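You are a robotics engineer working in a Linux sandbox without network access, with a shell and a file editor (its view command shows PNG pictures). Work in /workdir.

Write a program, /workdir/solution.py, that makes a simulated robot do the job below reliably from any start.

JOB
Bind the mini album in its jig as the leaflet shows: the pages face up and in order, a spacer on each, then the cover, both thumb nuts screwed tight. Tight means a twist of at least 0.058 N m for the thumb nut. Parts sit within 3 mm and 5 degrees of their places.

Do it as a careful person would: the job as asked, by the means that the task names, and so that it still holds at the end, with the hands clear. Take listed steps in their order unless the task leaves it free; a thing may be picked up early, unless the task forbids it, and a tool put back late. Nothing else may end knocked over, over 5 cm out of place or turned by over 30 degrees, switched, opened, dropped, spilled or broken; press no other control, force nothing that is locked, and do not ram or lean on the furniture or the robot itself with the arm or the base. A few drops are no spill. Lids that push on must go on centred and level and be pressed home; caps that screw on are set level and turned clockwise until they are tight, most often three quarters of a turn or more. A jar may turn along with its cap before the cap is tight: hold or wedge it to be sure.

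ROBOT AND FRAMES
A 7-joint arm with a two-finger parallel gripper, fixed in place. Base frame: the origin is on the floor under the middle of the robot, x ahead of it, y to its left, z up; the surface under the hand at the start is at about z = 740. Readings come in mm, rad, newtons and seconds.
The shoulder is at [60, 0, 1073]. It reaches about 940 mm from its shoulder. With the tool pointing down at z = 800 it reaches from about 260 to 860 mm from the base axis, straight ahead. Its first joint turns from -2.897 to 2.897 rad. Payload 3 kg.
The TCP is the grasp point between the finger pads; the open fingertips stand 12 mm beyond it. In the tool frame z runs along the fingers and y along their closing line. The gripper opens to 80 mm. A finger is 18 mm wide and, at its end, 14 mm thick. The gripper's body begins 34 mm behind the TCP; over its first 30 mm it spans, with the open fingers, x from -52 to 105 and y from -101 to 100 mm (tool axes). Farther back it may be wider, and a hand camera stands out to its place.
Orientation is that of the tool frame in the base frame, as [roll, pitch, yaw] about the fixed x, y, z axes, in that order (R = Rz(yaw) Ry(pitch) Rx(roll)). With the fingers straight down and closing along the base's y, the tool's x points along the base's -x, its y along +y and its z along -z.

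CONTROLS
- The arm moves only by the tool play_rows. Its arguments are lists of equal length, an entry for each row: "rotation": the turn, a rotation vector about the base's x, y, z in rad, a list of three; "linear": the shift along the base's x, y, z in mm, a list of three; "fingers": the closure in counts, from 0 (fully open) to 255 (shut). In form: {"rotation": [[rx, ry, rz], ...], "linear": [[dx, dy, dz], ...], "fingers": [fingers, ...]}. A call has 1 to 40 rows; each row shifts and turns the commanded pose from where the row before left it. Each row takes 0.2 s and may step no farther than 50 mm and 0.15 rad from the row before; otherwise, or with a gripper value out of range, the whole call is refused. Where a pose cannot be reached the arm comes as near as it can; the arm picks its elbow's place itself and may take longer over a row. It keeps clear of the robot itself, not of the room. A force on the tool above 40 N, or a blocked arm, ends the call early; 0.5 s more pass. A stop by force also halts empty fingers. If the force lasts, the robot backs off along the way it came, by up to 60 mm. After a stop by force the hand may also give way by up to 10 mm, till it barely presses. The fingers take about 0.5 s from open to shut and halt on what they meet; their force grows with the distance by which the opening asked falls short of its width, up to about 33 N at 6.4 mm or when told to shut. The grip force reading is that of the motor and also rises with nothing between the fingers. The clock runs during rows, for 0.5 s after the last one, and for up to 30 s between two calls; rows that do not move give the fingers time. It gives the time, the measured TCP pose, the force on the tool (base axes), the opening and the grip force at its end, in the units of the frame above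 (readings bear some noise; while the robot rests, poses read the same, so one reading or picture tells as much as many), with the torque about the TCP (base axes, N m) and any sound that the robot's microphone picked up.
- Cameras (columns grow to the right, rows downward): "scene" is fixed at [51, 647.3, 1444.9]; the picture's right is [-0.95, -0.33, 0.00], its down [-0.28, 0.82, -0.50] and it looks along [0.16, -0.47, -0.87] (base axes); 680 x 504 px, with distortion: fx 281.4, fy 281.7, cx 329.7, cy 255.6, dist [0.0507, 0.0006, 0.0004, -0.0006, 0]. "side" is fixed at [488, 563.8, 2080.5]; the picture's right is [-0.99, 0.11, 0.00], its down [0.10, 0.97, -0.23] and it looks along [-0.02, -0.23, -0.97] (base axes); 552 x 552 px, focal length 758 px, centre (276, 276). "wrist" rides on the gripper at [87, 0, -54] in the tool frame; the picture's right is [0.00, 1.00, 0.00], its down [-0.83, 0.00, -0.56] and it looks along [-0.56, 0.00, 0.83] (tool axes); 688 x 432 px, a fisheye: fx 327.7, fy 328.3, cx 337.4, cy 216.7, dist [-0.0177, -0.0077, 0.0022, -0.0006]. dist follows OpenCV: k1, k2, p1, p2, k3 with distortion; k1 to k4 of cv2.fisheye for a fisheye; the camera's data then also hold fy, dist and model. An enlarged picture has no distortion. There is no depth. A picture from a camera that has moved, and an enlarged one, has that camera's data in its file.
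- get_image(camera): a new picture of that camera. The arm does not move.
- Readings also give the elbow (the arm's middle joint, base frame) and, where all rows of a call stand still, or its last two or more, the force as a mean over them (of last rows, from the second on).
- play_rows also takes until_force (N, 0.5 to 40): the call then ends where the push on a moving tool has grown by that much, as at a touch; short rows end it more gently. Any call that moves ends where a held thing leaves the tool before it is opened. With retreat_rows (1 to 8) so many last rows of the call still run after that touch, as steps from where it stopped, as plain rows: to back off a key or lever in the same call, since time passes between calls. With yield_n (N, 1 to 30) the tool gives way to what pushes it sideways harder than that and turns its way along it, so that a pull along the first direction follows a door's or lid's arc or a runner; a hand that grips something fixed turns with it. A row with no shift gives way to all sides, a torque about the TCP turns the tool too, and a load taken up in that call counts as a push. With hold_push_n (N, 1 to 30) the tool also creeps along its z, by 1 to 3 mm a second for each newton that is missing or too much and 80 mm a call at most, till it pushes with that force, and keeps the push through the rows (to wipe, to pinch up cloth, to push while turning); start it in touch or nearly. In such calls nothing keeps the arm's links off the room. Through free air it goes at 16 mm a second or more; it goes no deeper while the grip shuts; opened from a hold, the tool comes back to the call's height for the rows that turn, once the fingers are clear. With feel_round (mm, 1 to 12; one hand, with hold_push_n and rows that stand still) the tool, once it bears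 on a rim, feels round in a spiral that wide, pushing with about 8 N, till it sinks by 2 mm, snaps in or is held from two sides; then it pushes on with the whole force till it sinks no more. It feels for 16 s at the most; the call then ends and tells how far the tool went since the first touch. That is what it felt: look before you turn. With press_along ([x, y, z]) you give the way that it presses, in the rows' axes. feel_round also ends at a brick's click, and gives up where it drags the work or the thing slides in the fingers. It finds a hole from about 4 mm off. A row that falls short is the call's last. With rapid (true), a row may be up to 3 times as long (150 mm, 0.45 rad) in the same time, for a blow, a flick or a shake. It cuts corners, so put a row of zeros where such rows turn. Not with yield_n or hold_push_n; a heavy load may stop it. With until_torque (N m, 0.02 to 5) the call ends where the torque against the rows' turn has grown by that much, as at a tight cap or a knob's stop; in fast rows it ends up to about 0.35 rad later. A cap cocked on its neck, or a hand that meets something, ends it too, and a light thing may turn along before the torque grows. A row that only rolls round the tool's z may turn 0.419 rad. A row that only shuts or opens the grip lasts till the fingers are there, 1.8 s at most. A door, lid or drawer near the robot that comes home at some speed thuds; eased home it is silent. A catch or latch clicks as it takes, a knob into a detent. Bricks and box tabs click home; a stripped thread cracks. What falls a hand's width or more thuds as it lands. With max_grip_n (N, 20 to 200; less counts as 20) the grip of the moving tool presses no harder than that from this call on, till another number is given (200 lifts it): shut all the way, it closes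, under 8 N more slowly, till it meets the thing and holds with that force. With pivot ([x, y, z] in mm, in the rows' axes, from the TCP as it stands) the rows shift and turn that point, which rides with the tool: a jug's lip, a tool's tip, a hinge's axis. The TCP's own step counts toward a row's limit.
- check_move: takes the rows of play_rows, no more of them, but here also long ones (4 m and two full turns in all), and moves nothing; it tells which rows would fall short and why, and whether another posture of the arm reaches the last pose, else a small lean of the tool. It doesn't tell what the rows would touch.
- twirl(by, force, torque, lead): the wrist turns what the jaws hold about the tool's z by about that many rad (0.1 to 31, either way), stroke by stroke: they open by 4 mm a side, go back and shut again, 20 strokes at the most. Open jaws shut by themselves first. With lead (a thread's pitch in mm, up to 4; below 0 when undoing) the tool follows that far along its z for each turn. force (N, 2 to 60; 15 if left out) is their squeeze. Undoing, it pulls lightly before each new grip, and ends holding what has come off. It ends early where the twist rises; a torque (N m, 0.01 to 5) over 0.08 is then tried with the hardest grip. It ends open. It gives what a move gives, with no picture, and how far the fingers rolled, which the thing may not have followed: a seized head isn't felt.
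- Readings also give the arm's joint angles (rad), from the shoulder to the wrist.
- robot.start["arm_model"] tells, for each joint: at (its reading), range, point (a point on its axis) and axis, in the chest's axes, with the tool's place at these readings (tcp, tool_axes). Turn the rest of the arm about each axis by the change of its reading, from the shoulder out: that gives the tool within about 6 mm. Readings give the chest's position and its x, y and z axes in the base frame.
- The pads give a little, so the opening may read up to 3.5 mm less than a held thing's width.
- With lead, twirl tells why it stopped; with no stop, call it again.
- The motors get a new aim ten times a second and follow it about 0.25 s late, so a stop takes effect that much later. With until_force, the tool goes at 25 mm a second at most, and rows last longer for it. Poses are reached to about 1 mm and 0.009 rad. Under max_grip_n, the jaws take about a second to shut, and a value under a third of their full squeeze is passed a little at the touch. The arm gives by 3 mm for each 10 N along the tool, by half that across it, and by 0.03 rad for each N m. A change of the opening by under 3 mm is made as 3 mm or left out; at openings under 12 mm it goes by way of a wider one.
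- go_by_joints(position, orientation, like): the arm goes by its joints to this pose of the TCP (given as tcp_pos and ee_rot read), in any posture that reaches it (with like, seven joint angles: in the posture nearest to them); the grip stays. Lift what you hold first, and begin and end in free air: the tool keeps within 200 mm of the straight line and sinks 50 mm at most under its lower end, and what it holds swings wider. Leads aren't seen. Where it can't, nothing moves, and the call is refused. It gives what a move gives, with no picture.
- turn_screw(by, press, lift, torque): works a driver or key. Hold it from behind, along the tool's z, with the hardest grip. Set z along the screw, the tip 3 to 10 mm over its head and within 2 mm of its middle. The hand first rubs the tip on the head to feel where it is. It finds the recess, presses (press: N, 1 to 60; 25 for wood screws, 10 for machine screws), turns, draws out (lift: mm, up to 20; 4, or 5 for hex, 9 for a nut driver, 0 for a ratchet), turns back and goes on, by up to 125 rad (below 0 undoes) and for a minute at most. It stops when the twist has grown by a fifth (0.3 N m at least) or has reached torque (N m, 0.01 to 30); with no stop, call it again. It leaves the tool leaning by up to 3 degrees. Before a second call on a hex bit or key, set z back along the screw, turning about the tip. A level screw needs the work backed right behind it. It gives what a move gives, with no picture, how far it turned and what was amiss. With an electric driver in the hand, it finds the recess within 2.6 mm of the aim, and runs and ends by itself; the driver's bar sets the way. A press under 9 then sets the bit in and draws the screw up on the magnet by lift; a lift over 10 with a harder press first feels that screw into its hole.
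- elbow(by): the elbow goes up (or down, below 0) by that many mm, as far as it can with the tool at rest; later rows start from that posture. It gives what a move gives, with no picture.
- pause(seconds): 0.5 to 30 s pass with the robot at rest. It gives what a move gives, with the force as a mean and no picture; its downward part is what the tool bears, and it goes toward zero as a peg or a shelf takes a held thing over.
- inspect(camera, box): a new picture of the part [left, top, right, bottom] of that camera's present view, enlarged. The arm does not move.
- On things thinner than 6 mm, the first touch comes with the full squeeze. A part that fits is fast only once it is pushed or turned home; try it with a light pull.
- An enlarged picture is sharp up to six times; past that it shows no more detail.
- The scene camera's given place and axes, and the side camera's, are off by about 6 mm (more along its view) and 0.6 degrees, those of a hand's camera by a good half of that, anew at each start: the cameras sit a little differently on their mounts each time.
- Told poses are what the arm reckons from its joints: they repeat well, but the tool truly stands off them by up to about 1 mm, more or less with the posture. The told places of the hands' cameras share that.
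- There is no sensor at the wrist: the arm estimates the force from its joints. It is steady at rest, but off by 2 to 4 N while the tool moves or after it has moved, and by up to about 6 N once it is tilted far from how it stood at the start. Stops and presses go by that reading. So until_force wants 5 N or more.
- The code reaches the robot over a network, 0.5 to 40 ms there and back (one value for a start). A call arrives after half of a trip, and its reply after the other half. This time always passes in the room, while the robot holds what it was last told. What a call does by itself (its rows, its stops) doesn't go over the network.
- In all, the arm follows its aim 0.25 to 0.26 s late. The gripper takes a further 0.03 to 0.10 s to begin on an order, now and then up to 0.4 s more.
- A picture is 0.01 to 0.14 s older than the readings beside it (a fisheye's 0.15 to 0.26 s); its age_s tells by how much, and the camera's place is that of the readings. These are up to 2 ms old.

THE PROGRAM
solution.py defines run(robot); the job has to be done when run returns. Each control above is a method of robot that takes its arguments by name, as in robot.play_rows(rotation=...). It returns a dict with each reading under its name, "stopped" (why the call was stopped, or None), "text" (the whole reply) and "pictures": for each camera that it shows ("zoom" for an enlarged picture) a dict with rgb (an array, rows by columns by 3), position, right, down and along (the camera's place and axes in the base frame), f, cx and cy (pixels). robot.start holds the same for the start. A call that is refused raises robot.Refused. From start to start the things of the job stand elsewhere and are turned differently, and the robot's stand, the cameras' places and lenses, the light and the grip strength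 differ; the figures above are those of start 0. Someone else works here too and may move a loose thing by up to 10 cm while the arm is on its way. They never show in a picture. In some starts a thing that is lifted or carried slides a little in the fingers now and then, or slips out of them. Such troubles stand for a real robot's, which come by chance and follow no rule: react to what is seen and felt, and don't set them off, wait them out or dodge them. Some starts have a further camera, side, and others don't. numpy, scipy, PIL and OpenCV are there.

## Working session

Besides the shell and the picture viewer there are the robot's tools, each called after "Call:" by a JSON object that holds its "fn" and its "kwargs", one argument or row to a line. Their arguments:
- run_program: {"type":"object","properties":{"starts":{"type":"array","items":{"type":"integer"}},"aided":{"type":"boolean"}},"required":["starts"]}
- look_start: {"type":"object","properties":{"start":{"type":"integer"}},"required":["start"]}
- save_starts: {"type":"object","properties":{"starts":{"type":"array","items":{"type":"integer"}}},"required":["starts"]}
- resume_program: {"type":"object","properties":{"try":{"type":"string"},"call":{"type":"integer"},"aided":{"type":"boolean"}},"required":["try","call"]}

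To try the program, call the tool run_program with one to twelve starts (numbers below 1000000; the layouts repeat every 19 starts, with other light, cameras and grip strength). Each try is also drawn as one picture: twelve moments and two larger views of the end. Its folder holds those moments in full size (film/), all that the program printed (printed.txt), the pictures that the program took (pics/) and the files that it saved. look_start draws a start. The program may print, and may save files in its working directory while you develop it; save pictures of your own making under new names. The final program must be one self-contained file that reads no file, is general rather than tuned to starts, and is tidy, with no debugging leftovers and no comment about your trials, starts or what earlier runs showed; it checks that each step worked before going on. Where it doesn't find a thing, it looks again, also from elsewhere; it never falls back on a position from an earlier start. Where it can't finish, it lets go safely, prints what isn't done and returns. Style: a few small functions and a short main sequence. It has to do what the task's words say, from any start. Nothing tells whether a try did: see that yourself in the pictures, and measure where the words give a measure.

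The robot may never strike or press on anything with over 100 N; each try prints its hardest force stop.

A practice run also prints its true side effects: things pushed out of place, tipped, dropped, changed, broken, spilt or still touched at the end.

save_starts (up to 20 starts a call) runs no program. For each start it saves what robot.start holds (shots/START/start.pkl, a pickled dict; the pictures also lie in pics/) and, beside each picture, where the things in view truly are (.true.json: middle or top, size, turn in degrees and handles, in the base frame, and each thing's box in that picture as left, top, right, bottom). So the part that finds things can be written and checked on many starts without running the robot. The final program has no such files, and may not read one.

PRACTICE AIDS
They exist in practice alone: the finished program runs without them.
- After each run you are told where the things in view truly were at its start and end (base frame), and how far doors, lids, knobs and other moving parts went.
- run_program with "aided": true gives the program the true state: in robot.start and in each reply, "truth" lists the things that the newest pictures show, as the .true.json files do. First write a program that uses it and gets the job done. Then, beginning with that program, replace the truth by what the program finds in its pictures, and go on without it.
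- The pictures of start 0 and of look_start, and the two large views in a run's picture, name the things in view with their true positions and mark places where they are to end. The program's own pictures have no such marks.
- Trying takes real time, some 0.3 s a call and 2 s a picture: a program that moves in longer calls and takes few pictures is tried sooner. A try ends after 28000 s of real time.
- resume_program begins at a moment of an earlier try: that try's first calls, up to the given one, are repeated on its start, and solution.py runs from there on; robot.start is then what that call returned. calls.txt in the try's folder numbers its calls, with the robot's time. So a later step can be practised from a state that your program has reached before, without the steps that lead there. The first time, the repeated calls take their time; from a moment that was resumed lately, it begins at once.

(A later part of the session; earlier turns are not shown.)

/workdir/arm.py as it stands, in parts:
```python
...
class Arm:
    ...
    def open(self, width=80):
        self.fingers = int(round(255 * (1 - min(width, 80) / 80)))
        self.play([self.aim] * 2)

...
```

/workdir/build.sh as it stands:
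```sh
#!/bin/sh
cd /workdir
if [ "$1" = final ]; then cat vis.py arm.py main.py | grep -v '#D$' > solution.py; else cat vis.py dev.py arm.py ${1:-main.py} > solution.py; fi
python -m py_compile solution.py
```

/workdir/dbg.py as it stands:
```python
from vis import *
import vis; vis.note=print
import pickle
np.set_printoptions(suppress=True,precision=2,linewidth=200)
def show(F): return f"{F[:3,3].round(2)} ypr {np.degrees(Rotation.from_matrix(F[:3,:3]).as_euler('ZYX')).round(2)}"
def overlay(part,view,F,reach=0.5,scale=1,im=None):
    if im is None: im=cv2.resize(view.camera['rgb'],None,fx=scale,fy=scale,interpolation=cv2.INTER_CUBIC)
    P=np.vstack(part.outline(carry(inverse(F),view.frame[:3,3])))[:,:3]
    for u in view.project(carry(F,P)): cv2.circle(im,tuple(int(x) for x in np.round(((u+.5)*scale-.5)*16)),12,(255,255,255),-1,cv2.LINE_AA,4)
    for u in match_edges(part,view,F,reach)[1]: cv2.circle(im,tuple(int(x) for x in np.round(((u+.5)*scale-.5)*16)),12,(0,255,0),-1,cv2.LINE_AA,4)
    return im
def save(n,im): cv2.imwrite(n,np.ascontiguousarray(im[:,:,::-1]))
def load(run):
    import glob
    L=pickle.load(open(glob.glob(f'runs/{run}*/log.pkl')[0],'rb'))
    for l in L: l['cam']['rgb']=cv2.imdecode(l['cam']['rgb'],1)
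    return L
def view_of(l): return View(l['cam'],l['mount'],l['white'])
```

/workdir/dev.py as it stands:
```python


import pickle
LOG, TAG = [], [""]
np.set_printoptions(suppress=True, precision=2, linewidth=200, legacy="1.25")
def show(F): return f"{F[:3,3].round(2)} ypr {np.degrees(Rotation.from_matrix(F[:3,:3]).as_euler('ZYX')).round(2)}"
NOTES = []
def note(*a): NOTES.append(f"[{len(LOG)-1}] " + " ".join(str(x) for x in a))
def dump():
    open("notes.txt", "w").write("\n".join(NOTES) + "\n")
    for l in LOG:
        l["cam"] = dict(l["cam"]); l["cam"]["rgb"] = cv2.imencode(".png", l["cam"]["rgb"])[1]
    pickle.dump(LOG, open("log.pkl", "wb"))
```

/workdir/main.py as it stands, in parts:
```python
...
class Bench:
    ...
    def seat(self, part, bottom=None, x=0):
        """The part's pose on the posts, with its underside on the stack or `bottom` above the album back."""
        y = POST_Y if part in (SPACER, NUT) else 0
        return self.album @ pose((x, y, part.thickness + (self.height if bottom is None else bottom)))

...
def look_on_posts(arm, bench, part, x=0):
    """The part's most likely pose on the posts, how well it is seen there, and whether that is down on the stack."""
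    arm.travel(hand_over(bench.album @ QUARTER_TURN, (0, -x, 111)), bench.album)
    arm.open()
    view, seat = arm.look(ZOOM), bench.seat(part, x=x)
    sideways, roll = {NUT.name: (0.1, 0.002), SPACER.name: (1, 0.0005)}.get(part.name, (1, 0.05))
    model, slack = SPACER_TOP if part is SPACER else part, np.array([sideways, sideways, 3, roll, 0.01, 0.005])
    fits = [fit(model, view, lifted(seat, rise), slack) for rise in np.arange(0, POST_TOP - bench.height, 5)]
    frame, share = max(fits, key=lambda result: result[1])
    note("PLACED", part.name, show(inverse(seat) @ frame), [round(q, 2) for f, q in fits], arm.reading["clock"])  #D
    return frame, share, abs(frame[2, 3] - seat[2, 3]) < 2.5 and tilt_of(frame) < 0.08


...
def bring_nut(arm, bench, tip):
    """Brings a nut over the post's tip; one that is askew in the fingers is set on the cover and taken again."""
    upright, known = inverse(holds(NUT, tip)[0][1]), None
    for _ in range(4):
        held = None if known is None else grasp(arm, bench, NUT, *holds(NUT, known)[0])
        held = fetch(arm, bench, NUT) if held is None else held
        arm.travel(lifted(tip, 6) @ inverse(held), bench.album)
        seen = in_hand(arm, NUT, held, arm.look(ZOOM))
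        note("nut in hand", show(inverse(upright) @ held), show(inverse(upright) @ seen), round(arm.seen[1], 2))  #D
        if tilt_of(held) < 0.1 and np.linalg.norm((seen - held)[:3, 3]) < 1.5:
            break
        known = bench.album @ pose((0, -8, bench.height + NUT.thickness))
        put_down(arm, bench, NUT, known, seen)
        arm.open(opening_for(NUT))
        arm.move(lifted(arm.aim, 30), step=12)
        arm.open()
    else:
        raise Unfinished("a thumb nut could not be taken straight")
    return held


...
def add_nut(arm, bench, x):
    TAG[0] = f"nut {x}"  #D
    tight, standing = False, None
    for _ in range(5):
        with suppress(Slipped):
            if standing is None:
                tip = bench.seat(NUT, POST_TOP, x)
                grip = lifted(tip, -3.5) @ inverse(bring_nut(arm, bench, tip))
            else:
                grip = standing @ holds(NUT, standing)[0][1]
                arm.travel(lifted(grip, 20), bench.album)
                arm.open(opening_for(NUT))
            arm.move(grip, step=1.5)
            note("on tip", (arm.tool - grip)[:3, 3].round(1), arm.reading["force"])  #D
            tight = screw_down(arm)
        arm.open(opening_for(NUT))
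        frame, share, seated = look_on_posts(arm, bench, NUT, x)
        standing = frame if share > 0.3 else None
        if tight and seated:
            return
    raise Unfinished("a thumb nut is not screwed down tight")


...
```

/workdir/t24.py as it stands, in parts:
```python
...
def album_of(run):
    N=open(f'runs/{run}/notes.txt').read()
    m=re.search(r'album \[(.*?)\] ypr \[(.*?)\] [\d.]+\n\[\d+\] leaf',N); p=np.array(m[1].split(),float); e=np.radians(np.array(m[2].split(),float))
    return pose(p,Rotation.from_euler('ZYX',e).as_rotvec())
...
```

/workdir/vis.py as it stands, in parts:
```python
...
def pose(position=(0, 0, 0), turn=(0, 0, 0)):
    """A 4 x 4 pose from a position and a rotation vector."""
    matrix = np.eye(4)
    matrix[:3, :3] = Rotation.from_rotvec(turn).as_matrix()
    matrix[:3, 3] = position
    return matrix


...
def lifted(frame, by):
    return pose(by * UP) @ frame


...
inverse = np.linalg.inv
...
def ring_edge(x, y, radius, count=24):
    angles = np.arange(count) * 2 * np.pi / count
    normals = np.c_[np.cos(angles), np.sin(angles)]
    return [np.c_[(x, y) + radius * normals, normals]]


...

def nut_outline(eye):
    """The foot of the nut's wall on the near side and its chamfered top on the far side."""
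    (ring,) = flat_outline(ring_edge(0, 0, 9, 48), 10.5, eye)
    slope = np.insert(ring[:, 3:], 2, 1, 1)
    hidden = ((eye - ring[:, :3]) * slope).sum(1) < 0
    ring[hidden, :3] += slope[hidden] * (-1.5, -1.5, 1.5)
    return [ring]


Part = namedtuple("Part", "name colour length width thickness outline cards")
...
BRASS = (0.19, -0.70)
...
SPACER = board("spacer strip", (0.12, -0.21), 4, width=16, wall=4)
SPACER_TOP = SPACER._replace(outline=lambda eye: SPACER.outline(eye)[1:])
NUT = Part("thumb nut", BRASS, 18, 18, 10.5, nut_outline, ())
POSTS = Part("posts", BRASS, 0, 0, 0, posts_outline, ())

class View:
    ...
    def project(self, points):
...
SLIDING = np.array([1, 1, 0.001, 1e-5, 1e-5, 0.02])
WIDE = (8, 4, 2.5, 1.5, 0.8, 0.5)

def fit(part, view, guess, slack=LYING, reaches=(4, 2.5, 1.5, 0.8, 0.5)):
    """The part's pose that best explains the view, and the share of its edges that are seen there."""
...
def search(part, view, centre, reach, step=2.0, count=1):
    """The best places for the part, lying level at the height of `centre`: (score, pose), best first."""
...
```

Call:
{"fn": "run_program", "kwargs": {
  "starts": [19,20,32]
}}

```text
start 19: the program ran to its end; ended at 879 s after 384 calls; force stops 0; side effects: none; picture: runs/018_start19/film.png
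truly, at the start (base frame, mm): heart page middle [331.0, 414.0, 755.0], turned -29.0 degrees; spacer strip middle [408.0, 176.0, 754.0], turned -37.0 degrees; star page middle [570.0, 105.0, 755.0], turned -64.0 degrees; spacer strip middle [428.0, 204.0, 754.0], turned -37.0 degrees; leaf page middle [285.0, 337.0, 755.0], turned -32.0 degrees; spacer strip middle [449.0, 231.0, 754.0], turned -37.0 degrees; butterfly page middle [726.0, 193.0, 755.0], turned -58.0 degrees; spacer strip middle [469.0, 258.0, 754.0], turned -37.0 degrees; flower page middle [377.0, 491.0, 755.0], turned -33.0 degrees; spacer strip middle [489.0, 285.0, 754.0], turned -37.0 degrees; album cover middle [648.0, 149.0, 753.0], turned -60.0 degrees; thumb nut middle [436.0, 554.0, 746.0], turned 18.0 degrees; thumb nut middle [597.0, 430.0, 746.0], turned 108.0 degrees; page rest middle [331.0, 414.0, 746.0], turned -31.0 degrees
truly, at the end (base frame, mm): heart page middle [559.0, 328.0, 762.0], turned -45.0 degrees; spacer strip middle [574.0, 343.0, 769.0], turned -45.0 degrees; star page middle [559.0, 328.0, 768.0], turned -45.0 degrees; spacer strip middle [574.0, 343.0, 763.0], turned -45.0 degrees; leaf page middle [559.0, 328.0, 774.0], turned -45.0 degrees; spacer strip middle [574.0, 343.0, 781.0], turned -45.0 degrees; butterfly page middle [559.0, 328.0, 780.0], turned -45.0 degrees; spacer strip middle [574.0, 343.0, 775.0], turned -45.0 degrees; flower page middle [559.0, 329.0, 785.0], turned -45.0 degrees; spacer strip middle [574.0, 343.0, 786.0], turned -45.0 degrees; album cover middle [559.0, 329.0, 790.0], turned -45.0 degrees; thumb nut middle [542.0, 375.0, 797.0], turned -106.0 degrees; thumb nut middle [606.0, 311.0, 797.0], turned -31.0 degrees; page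 rest middle [648.0, 149.0, 746.0], turned -61.0 degrees; album back middle [559.0, 328.0, 778.0], turned -45.0 degrees; spacer rest middle [448.0, 231.0, 746.0], turned -37.0 degrees
Not done: no thumb nut could be found and taken

start 20: the program ran to its end; ended at 912 s after 390 calls; force stops 0; side effects: none; picture: runs/018_start20/film.png
truly, at the start (base frame, mm): heart page middle [358.0, 368.0, 755.0], turned -47.0 degrees; spacer strip middle [434.0, 168.0, 754.0], turned -43.0 degrees; star page middle [607.0, 46.0, 755.0], turned -50.0 degrees; spacer strip middle [457.0, 193.0, 754.0], turned -43.0 degrees; leaf page middle [290.0, 309.0, 755.0], turned -50.0 degrees; spacer strip middle [480.0, 218.0, 754.0], turned -43.0 degrees; butterfly page middle [739.0, 168.0, 755.0], turned -44.0 degrees; spacer strip middle [504.0, 243.0, 754.0], turned -43.0 degrees; flower page middle [425.0, 428.0, 755.0], turned -51.0 degrees; spacer strip middle [527.0, 268.0, 754.0], turned -43.0 degrees; album cover middle [673.0, 107.0, 753.0], turned -46.0 degrees; thumb nut middle [482.0, 518.0, 746.0], turned -86.0 degrees; thumb nut middle [589.0, 406.0, 746.0], turned -87.0 degrees; page rest middle [358.0, 368.0, 746.0], turned -49.0 degrees; spacer rest middle [480.0, 218.0, 746.0], turned -43.0 degrees; album back middle [595.0, 293.0, 778.0], turned -45.0 degrees
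truly, at the end (base frame, mm): heart page middle [595.0, 293.0, 762.0], turned -45.0 degrees; spacer strip middle [609.0, 308.0, 769.0], turned -45.0 degrees; star page middle [594.0, 294.0, 768.0], turned -45.0 degrees; spacer strip middle [610.0, 308.0, 775.0], turned -45.0 degrees; leaf page middle [595.0, 294.0, 774.0], turned -45.0 degrees; spacer strip middle [609.0, 308.0, 781.0], turned -45.0 degrees; butterfly page middle [595.0, 294.0, 780.0], turned -45.0 degrees; spacer strip middle [609.0, 308.0, 763.0], turned -45.0 degrees; flower page middle [594.0, 294.0, 786.0], turned -45.0 degrees; spacer strip middle [609.0, 308.0, 786.0], turned -45.0 degrees; album cover middle [595.0, 293.0, 790.0], turned -45.0 degrees; thumb nut middle [641.0, 277.0, 797.0], turned 119.0 degrees; thumb nut middle [577.0, 340.0, 797.0], turned -26.0 degrees; album back middle [594.0, 294.0, 778.0], turned -45.0 degrees; spacer rest middle [480.0, 218.0, 746.0], turned -43.0 degrees; page rest middle [673.0, 107.0, 746.0], turned -47.0 degrees

start 32: the program ran to its end; ended at 980 s after 478 calls; force stops 0; side effects: none; picture: runs/018_start32/film.png
truly, at the start (base frame, mm): heart page middle [271.0, 460.0, 755.0], turned -51.0 degrees; spacer strip middle [302.0, 237.0, 754.0], turned -46.0 degrees; star page middle [462.0, 80.0, 755.0], turned -50.0 degrees; spacer strip middle [326.0, 261.0, 754.0], turned -46.0 degrees; leaf page middle [199.0, 406.0, 755.0], turned -54.0 degrees; spacer strip middle [351.0, 284.0, 754.0], turned -46.0 degrees; butterfly page middle [594.0, 202.0, 755.0], turned -44.0 degrees; spacer strip middle [375.0, 308.0, 754.0], turned -46.0 degrees; flower page middle [344.0, 514.0, 755.0], turned -55.0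 degrees; spacer strip middle [400.0, 332.0, 754.0], turned -46.0 degrees; album cover middle [528.0, 141.0, 753.0], turned -46.0 degrees; thumb nut middle [547.0, 438.0, 746.0], turned 33.0 degrees; thumb nut middle [509.0, 421.0, 746.0], turned -65.0 degrees; page rest middle [271.0, 460.0, 746.0], turned -53.0 degrees; pine tree card middle [74.0, 892.0, 791.0], turned -45.0 degrees
truly, at the end (base frame, mm): heart page middle [454.0, 364.0, 762.0], turned -45.0 degrees; spacer strip middle [468.0, 378.0, 763.0], turned -45.0 degrees; star page middle [453.0, 363.0, 768.0], turned -45.0 degrees; spacer strip middle [468.0, 378.0, 769.0], turned -45.0 degrees; leaf page middle [454.0, 363.0, 774.0], turned -45.0 degrees; spacer strip middle [468.0, 378.0, 775.0], turned -45.0 degrees; butterfly page middle [453.0, 363.0, 780.0], turned -45.0 degrees; spacer strip middle [468.0, 378.0, 781.0], turned -45.0 degrees; flower page middle [453.0, 363.0, 786.0], turned -45.0 degrees; spacer strip middle [468.0, 378.0, 787.0], turned -45.0 degrees; album cover middle [453.0, 363.0, 790.0], turned -45.0 degrees; thumb nut middle [500.0, 347.0, 797.0], turned -110.0 degrees; thumb nut middle [436.0, 410.0, 797.0], turned -178.0 degrees; album back middle [453.0, 364.0, 778.0], turned -45.0 degrees; page rest middle [528.0, 141.0, 746.0], turned -47.0 degrees; spacer rest middle [350.0, 284.0, 746.0], turned -46.0 degrees
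Not done: no thumb nut could be found and taken
```

```bash
cd /workdir && for s in 19 20 32; do echo == $s; grep -v "seen" runs/018_start$s/notes.txt | grep -v level | awk '/PLACED album cover/{p=1} p||/slid|STOP|FAILED/' | cut -c1-230; done
```

```text
== 19
[92] slid [0.9, 0.9, -1.7]
[106] PLACED album cover [-0.5   0.07 -1.29] ypr [-0.48 -0.05 -1.11] [0.88, 0.88, 0.88] 485.7
[107] hold -3.61 [-246.     71.99   -7.64] ypr [90.37 -0.03 -0.04] lean 0.0 0.0 1.0 [67.9 48.8 41.7 76.7 70.8]
[108] close thumb nut 0.92 [437.33 553.03 749.82] ypr [45.19 -0.    0.  ] twist -0.97 0.515
[108] at grip [-0.2  0.2 -0. ] [0.6, -1.9, -0.3]
[109] nut in hand [ 0.04 -0.29  0.02] ypr [-0.11 -0.   -0.03] [-0.09  0.08  0.02] ypr [-0.11 -0.   -0.03] 0.58
[109] on tip [ 0.  -0.3 -0.1] [-0.1, -1.0, -0.3]
[109] twirl 0.11 None 19.722 [543.3, 374.7, 811.4] [1.4, -1.0, -0.8] 28.1 2.073 
[109] twirl 0.11 the twist at the wrist rose to the torque asked for 18.012 [543.7, 373.6, 810.6] [1.1, -0.1, -0.4] 28.0 0.941 
[109] twirl 0.11 the twist at the wrist rose to the torque asked for 0.035 [543.7, 373.8, 810.6] [0.8, 1.1, 0.6] 27.9 1.126 
[110] PLACED thumb nut [ 0.08 -0.   -0.24] ypr [-0.  -0.2 -0. ] [0.31, 0.31] 669.2
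[111] hold -2.98 [-44.65  99.41  -8.53] ypr [82.69 -0.04 -0.03] lean 0.0 0.0 1.0 [32.9 29.  20.2  3.9 45.1]
[112] close thumb nut 0.92 [598.37 429.35 749.83] ypr [37.57 -0.    0.  ] twist -0.8 0.054
[112] at grip [-0.4 -0.2 -0.5] [0.7, -0.8, -1.4]
[113] nut in hand [0.5  0.04 0.43] ypr [ 0.18 -0.   -0.09] [ 0.32 -0.19  0.43] ypr [ 0.18 -0.   -0.09] 0.58
[113] on tip [0.4 0.6 3.2] [-1.2, -0.9, 7.1]
[113] twirl 0.11 None 19.897 [606.7, 310.2, 812.8] [0.2, 1.5, -2.0] 28.0 2.073 
[113] twirl 0.11 the twist at the wrist rose to the torque asked for 18.012 [606.4, 310.1, 811.9] [1.1, -0.3, -0.9] 28.0 1.11 
[113] twirl 0.11 the twist at the wrist rose to the torque asked for 0.035 [606.3, 310.2, 811.8] [1.9, -1.1, -0.4] 28.0 1.203 
[114] PLACED thumb nut [0.05 0.   9.78] ypr [ 0.   -0.16  0.  ] [0.21, 0.23] 850.5
== 20
[100] slid [-0.7, 0.2, -0.7]
[120] PLACED album cover [-0.45  0.2  -0.84] ypr [-0.07 -0.19 -0.73] [0.91, 0.91, 0.91] 526.5
[121] hold -3.33 [-82.51  75.56  -8.15] ypr [-89.92  -0.03   0.01] lean 0.0 0.0 1.0 [20.8 25.6 13.4 16.6 73.4]
[122] close thumb nut 0.92 [589.2  406.07 750.35] ypr [-135.    0.    0.] twist 2.49 -2.824
[122] at grip [ 0.4 -0.2  0.4] [-2.1, -1.6, -0.7]
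[123] nut in hand [ 0.12 -0.26 -0.55] ypr [0.02 0.29 0.04] [ 0.86 -0.48 -0.55] ypr [0.02 0.29 0.04] 0.67
[123] on tip [ 0.1 -0.3  0.1] [-2.2, 1.9, -0.2]
[123] twirl 0.11 None 19.722 [578.1, 340.0, 812.8] [-1.1, 0.6, 0.1] 27.8 2.072 
[123] twirl 0.11 the twist at the wrist rose to the torque asked for 17.558 [578.1, 340.0, 810.9] [-2.1, -0.9, 2.7] 27.8 0.426 
[123] twirl 0.11 the twist at the wrist rose to the torque asked for 0.279 [578.0, 340.1, 810.9] [-1.1, 0.9, 0.4] 27.8 0.826 
[124] PLACED thumb nut [ 0.07 -0.    0.05] ypr [-0.   -0.21 -0.  ] [0.23, 0.21] 725.0
[125] hold -2.02 [-237.95   78.34   -7.76] ypr [90.08  0.03 -0.01] lean 0.0 0.0 1.0 [73.9 41.  42.8 82.9 73.6]
[126] close thumb nut 0.96 [481.56 518.16 750.65] ypr [45. -0. -0.] twist -0.89 0.248
[126] at grip [-0.4 -0.1  0.2] [-2.4, 0.4, 0.1]
[127] nut in hand [ 0.38 -0.28 -0.15] ypr [ 0.11 -0.12  0.03] [ 0.47 -0.17 -0.15] ypr [ 0.11 -0.12  0.03] 0.79
[127] on tip [ 0.7 -0.2  0.1] [-1.4, -1.1, 1.5]
[127] twirl 0.11 None 19.897 [640.8, 276.8, 810.9] [-1.9, 0.4, 1.8] 28.0 2.075 
[127] twirl 0.11 the twist at the wrist rose to the torque asked for 18.012 [641.5, 276.6, 808.5] [-1.5, -0.3, 0.5] 28.2 1.15 
[127] twirl 0.11 the twist at the wrist rose to the torque asked for 0.035 [641.7, 277.0, 808.5] [-2.8, 2.6, 1.2] 28.2 1.18 
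[128] PLACED thumb nut [-0.06  0.    0.01] ypr [-0.    0.08  0.  ] [0.54, 0.46] 911.6
[128] DONE 911.6
== 32
[121] slid [-0.2, 0.5, -0.7]
[153] PLACED album cover [-0.28  0.24 -1.04] ypr [-0.22 -0.15 -1.13] [0.89, 0.88, 0.88] 580.6
[154] hold -3.23 [ 0.26 79.79 -8.51] ypr [94.38 -0.08 -0.03] lean 0.0 0.0 1.0 [21.  24.2 34.2  7.6 61. ]
[155] close thumb nut 0.94 [508.72 421.8  749.7 ] ypr [50.03 -0.    0.  ] twist -0.67 0.017
[155] at grip [ 0.3 -0.3  0.4] [0.6, 0.8, 0.6]
[156] nut in hand [ 0.03  0.45 -0.4 ] ypr [-0.08  0.23  0.32] [ 1.25  0.14 -0.4 ] ypr [-0.08  0.23  0.32] 0.46
[156] on tip [ 0.4 -0.2 -0.3] [2.4, 1.0, 0.5]
[156] twirl 0.11 None 19.722 [436.0, 410.3, 810.7] [1.5, 0.4, 0.1] 27.4 2.059 
[156] twirl 0.11 the twist at the wrist rose to the torque asked for 17.383 [435.7, 410.7, 808.9] [0.1, -1.0, 2.0] 28.2 0.499 
[156] twirl 0.11 the twist at the wrist rose to the torque asked for 0.035 [435.7, 410.7, 808.8] [-1.3, 0.7, 0.6] 28.0 0.579 
[157] PLACED thumb nut [0.03 0.   0.63] ypr [-0.   -0.11 -0.  ] [0.19, 0.19] 766.5
[158] hold -3.08 [ 15.64 119.13  -8.16] ypr [83.64 -0.08 -0.02] lean 0.0 0.0 1.0 [20.  22.6 11.   7.3 37.9]
[159] close thumb nut 0.9 [547.01 438.92 749.69] ypr [39.33 -0.    0.  ] twist -0.83 0.101
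[159] at grip [-0.1 -0.2 -0.5] [-0.9, -0.7, 1.4]
[160] nut in hand [0.13 0.15 0.39] ypr [-0.07  0.11 -0.2 ] [1.28 0.15 0.39] ypr [-0.07  0.11 -0.2 ] 0.56
[160] on tip [-0.1  0.2 -0.1] [-0.5, -1.4, 2.5]
[160] twirl 0.11 None 19.722 [499.6, 346.9, 810.2] [-0.3, -0.3, -1.2] 27.8 2.073 
[160] twirl 0.11 the twist at the wrist rose to the torque asked for 18.012 [500.1, 347.0, 807.9] [-0.2, -0.5, 0.9] 28.0 1.112 
[160] twirl 0.11 the twist at the wrist rose to the torque asked for 0.035 [500.4, 347.1, 807.8] [1.0, -0.5, 0.8] 28.0 1.161 
[161] PLACED thumb nut [0.02 0.   9.39] ypr [ 0.   -0.07  0.  ] [0.15, 0.17] 951.0
```

```bash
cd /workdir && cat > t27.py <<'E'
from dbg import *
from t24 import album_of
ims=[]
for run,k,x in (('018_start19',110,-45),('018_start19',114,45),('018_start20',124,-45),('018_start20',128,45),('018_start32',157,-45),('018_start32',161,45)):
    L=load(run); A=album_of(run); v=view_of(L[k]); seat=A@pose((x,21,33+10.5))
    u=v.project(seat[:3,3]).astype(int)
    im=overlay(NUT,v,seat,reach=2,scale=3)
    ims.append(im[u[1]*3-260:u[1]*3+200,u[0]*3-250:u[0]*3+250])
save('v/a.png',np.vstack([np.hstack(ims[:3]),np.hstack(ims[3:])]))
E
python t27.py
```

```text
(no output)
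```

View /workdir/v/a.png

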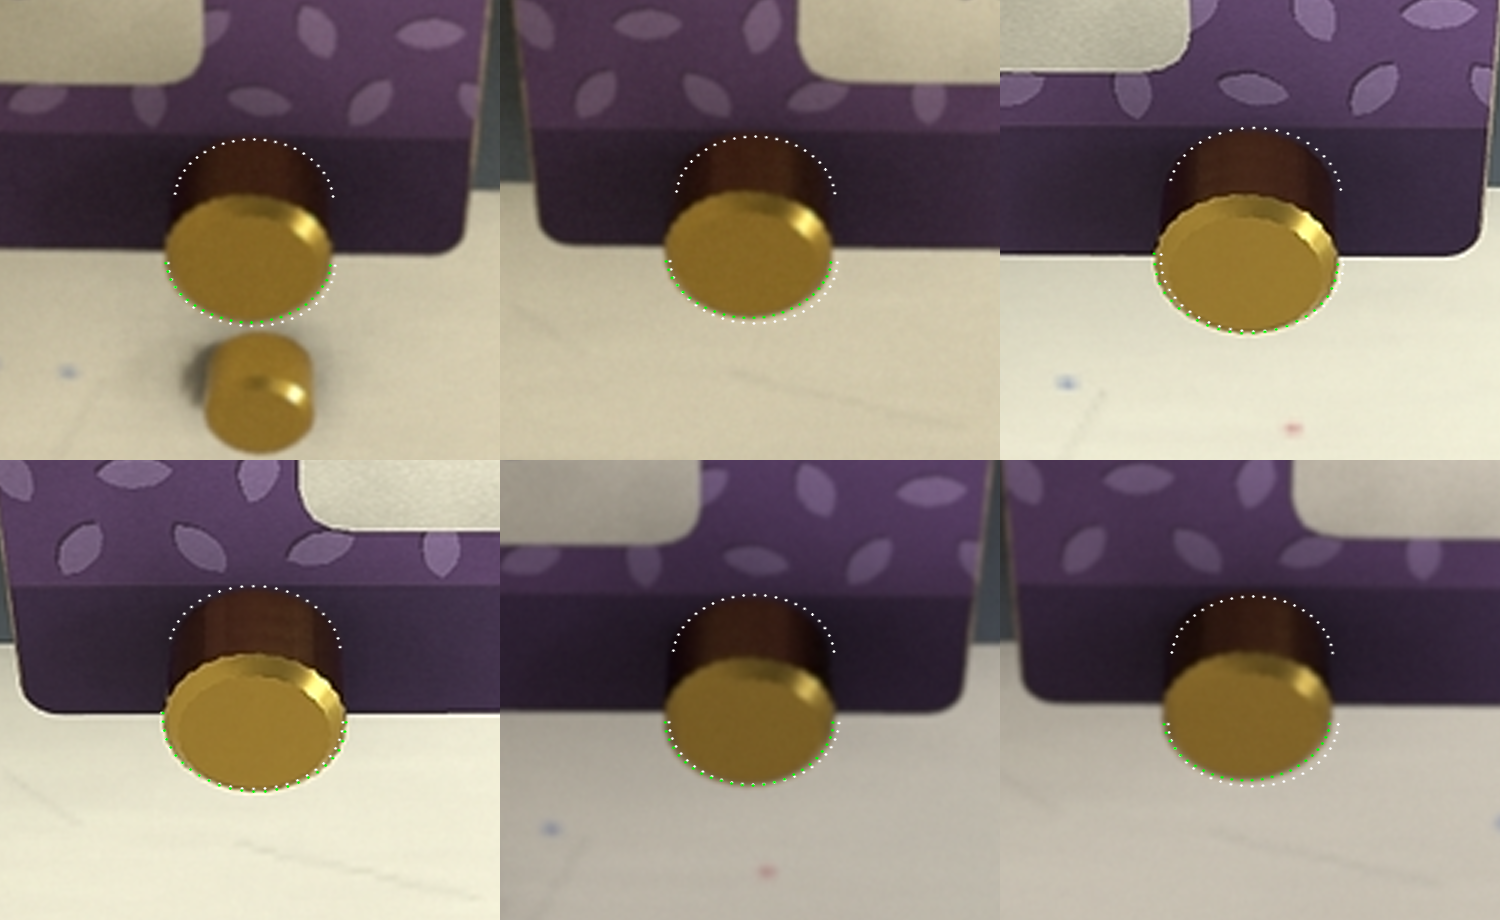

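```bash
cd /workdir && python - <<'E'
v=open('vis.py').read()
v=v.replace("def nut_outline(eye):","def nut_outline(wall, eye):").replace("ring_edge(0, 0, 9, 48), 10.5, eye)","ring_edge(0, 0, 9, 48), wall, eye)")
v=v.replace("""NUT = Part("thumb nut", BRASS, 18, 18, 10.5, nut_outline, ())
""","""NUT = Part("thumb nut", BRASS, 18, 18, 10.5, partial(nut_outline, 10.5), ())
""")
v=v.replace("SPACER_TOP = SPACER._replace(outline=lambda eye: SPACER.outline(eye)[1:])\n","")
v=v.replace("""WIDE = (8""","""# On the stack a spacer's wall is in shade and a nut's wall mirrors the cover, so their top faces are matched.
STACKED = np.array([1, 1, 3, 0.05, 0.01, 0.005])
TOPS = {SPACER.name: (SPACER._replace(outline=lambda eye: SPACER.outline(eye)[1:]), STACKED * (1, 1, 1, 0.01, 1, 1)),
        NUT.name: (NUT._replace(outline=partial(nut_outline, 0)), STACKED * (1, 0.02, 1, 0.01, 0.1, 1))}
WIDE = (8""")
open('vis.py','w').write(v)
m=open('main.py').read()
old=m[m.index("    sideways, roll = {"):m.index("    fits = [fit(model")]
m=m.replace(old,"    model, slack = TOPS.get(part.name, (part, STACKED))\n")
m=m.replace("np.linalg.norm((seen - held)[:3, 3]) < 1.5","np.linalg.norm((seen - held)[:3, 3]) < 2")
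m=m.replace("standing = frame if share > 0.3 else None\n        if tight and seated:","standing = frame if share > 0.4 else None\n        if tight and seated:")
open('main.py','w').write(m)
E
./build.sh; cat > t27.py <<'E'
from dbg import *
from t24 import album_of
for run,k,x in (('018_start19',110,-45),('018_start19',114,45),('018_start20',124,-45),('018_start20',128,45),('018_start32',157,-45),('018_start32',161,45),('018_start32',153,45),('018_start20',120,45)):
    L=load(run); A=album_of(run); v=view_of(L[k]); seat=A@pose((x,21,33+10.5))
    model,slack=TOPS[NUT.name]
    print([(round(float(q),2),(inverse(seat)@f)[:3,3].round(1).tolist()) for f,q in [fit(model,v,lifted(seat,r),slack) for r in (0,5)]])
E
python t27.py
```

```text
[(1.0, [0.4, -0.0, -0.8]), (1.0, [0.4, -0.0, -0.8])]
[(1.0, [0.6, -0.0, -1.0]), (1.0, [0.6, -0.0, -1.0])]
[(0.96, [0.6, 0.0, 0.2]), (0.96, [0.6, 0.0, 0.3])]
[(1.0, [-0.3, 0.0, 0.4]), (1.0, [-0.3, 0.0, 0.4])]
[(1.0, [0.5, 0.0, -0.0]), (1.0, [0.5, -0.0, -0.0])]
[(1.0, [0.6, -0.0, -1.1]), (1.0, [0.6, -0.0, -1.1])]
[(0.08, [-0.2, -0.0, -2.8]), (0.0, [-0.0, -0.0, 5.0])]
[(0.06, [-0.1, -0.0, -2.8]), (0.0, [-0.0, 0.0, 5.0])]
```

```bash
cd /workdir && sed -i 's/        if tight and seated:/        if tight and seated and share > 0.4:/' main.py && ./build.sh && cat > summ.py <<'E'
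import sys,glob,re
for d in sorted(glob.glob(f'runs/{sys.argv[1]}_*'),key=lambda d:int(d.split('start')[1])):
    try: N=open(d+'/notes.txt').read().splitlines()
    except OSError: print(d,'no notes'); continue
    print('==',d,'levels',sum(' level ' in l for l in N),'| looks',N[-1].split(']')[0][1:],'|',N[-1][-14:])
    for l in N:
        w=l.split()
        odd=any(k in l for k in ('STOP','FAILED','slid','CRACK'))
        if w[1]=='close':
            q=float(re.search(r' ([\d.]+) \[',l)[1]); odd|=q<0.72
        if w[1]=='hold': odd|=float(w[2])>0
        if w[1]=='PLACED':
            v=[float(x) for x in re.search(r'\[([^\]]*)\] ypr',l[6:])[1].split()]
            q=max(eval(re.findall(r'\[[^\[\]]*\]',l)[-1])); odd|=abs(v[2])>1.6 or q<0.75
        if w[1]=='level': odd|=float(re.search(r' q ([\d.]+)',l)[1])<0.6
        if w[1]=='nut':
            a,b=[[float(x) for x in g.split()] for g in re.findall(r'\[([^\]]*)\] ypr',l[6:])]
            odd|=max(abs(p-q) for p,q in zip(a,b))>1.3
        if w[1]=='twirl': odd|=w[2]!='0.11'
        if odd: print('  ',l[:int(sys.argv[2]) if len(sys.argv)>2 else 170])
E
python summ.py 018
```

```text
== runs/018_start19 levels 64 | looks 126 | 74. 198.  -7.]
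   [92] hold 1.17 [-18.77 -80.34  -3.09] ypr [ 7.5  -0.04  0.03] lean 0.0 0.0 1.0 [ 8.9 -2.5 27.5 30.4 80.4]
   [92] slid [0.9, 0.9, -1.7]
   [110] PLACED thumb nut [ 0.08 -0.   -0.24] ypr [-0.  -0.2 -0. ] [0.31, 0.31] 669.2
   [114] PLACED thumb nut [0.05 0.   9.78] ypr [ 0.   -0.16  0.  ] [0.21, 0.23] 850.5
== runs/018_start20 levels 74 | looks 128 | 28] DONE 911.6
   [17] close spacer strip 0.6 [433.92 168.52 756.3 ] ypr [-43.16  -0.03  -0.23] twist -1.96 1.091
   [19] close spacer strip 0.59 [480.06 218.59 756.5 ] ypr [-43.11  -0.17  -0.07] twist -2.02 1.082
   [21] close spacer strip 0.6 [503.28 242.81 756.36] ypr [-43.13  -0.09  -0.21] twist -2.04 1.089
   [35] close spacer strip 0.62 [433.58 168.84 756.09] ypr [-43.15  -0.33   0.05] twist -1.96 1.124
   [61] close spacer strip 0.62 [457.17 193.05 755.95] ypr [-43.18   0.1    0.02] twist -1.99 1.223
   [81] close spacer strip 0.6 [479.93 218.59 756.82] ypr [-43.17  -0.23  -0.02] twist -2.02 1.278
   [100] hold 3.01 [-29.24 -66.9   -5.24] ypr [ 1.89 -0.01 -0.03] lean 0.0 14.0 1.0 [-3.7 -1.4 25.2 28.2 78.2]
   [100] slid [-0.7, 0.2, -0.7]
   [102] close spacer strip 0.62 [510.06 249.48 756.3 ] ypr [-43.21  -0.2   -0.25] twist -2.05 1.326
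   [124] PLACED thumb nut [ 0.07 -0.    0.05] ypr [-0.   -0.21 -0.  ] [0.23, 0.21] 725.0
   [128] PLACED thumb nut [-0.06  0.    0.01] ypr [-0.    0.08  0.  ] [0.54, 0.46] 911.6
== runs/018_start32 levels 109 | looks 173 | . -143.   -8.]
   [121] hold 2.38 [-16.37 -62.01  -2.66] ypr [-1.29 -0.02  0.08] lean 0.0 14.0 1.0 [-5.6 16.3 27.9 30.9 80.9]
   [121] slid [-0.2, 0.5, -0.7]
   [123] close spacer strip 0.6 [379.84 316.01 756.02] ypr [-45.99  -1.21   0.28] twist -2.33 1.667
   [157] PLACED thumb nut [0.03 0.   0.63] ypr [-0.   -0.11 -0.  ] [0.19, 0.19] 766.5
   [161] PLACED thumb nut [0.02 0.   9.39] ypr [ 0.   -0.07  0.  ] [0.15, 0.17] 951.0
```

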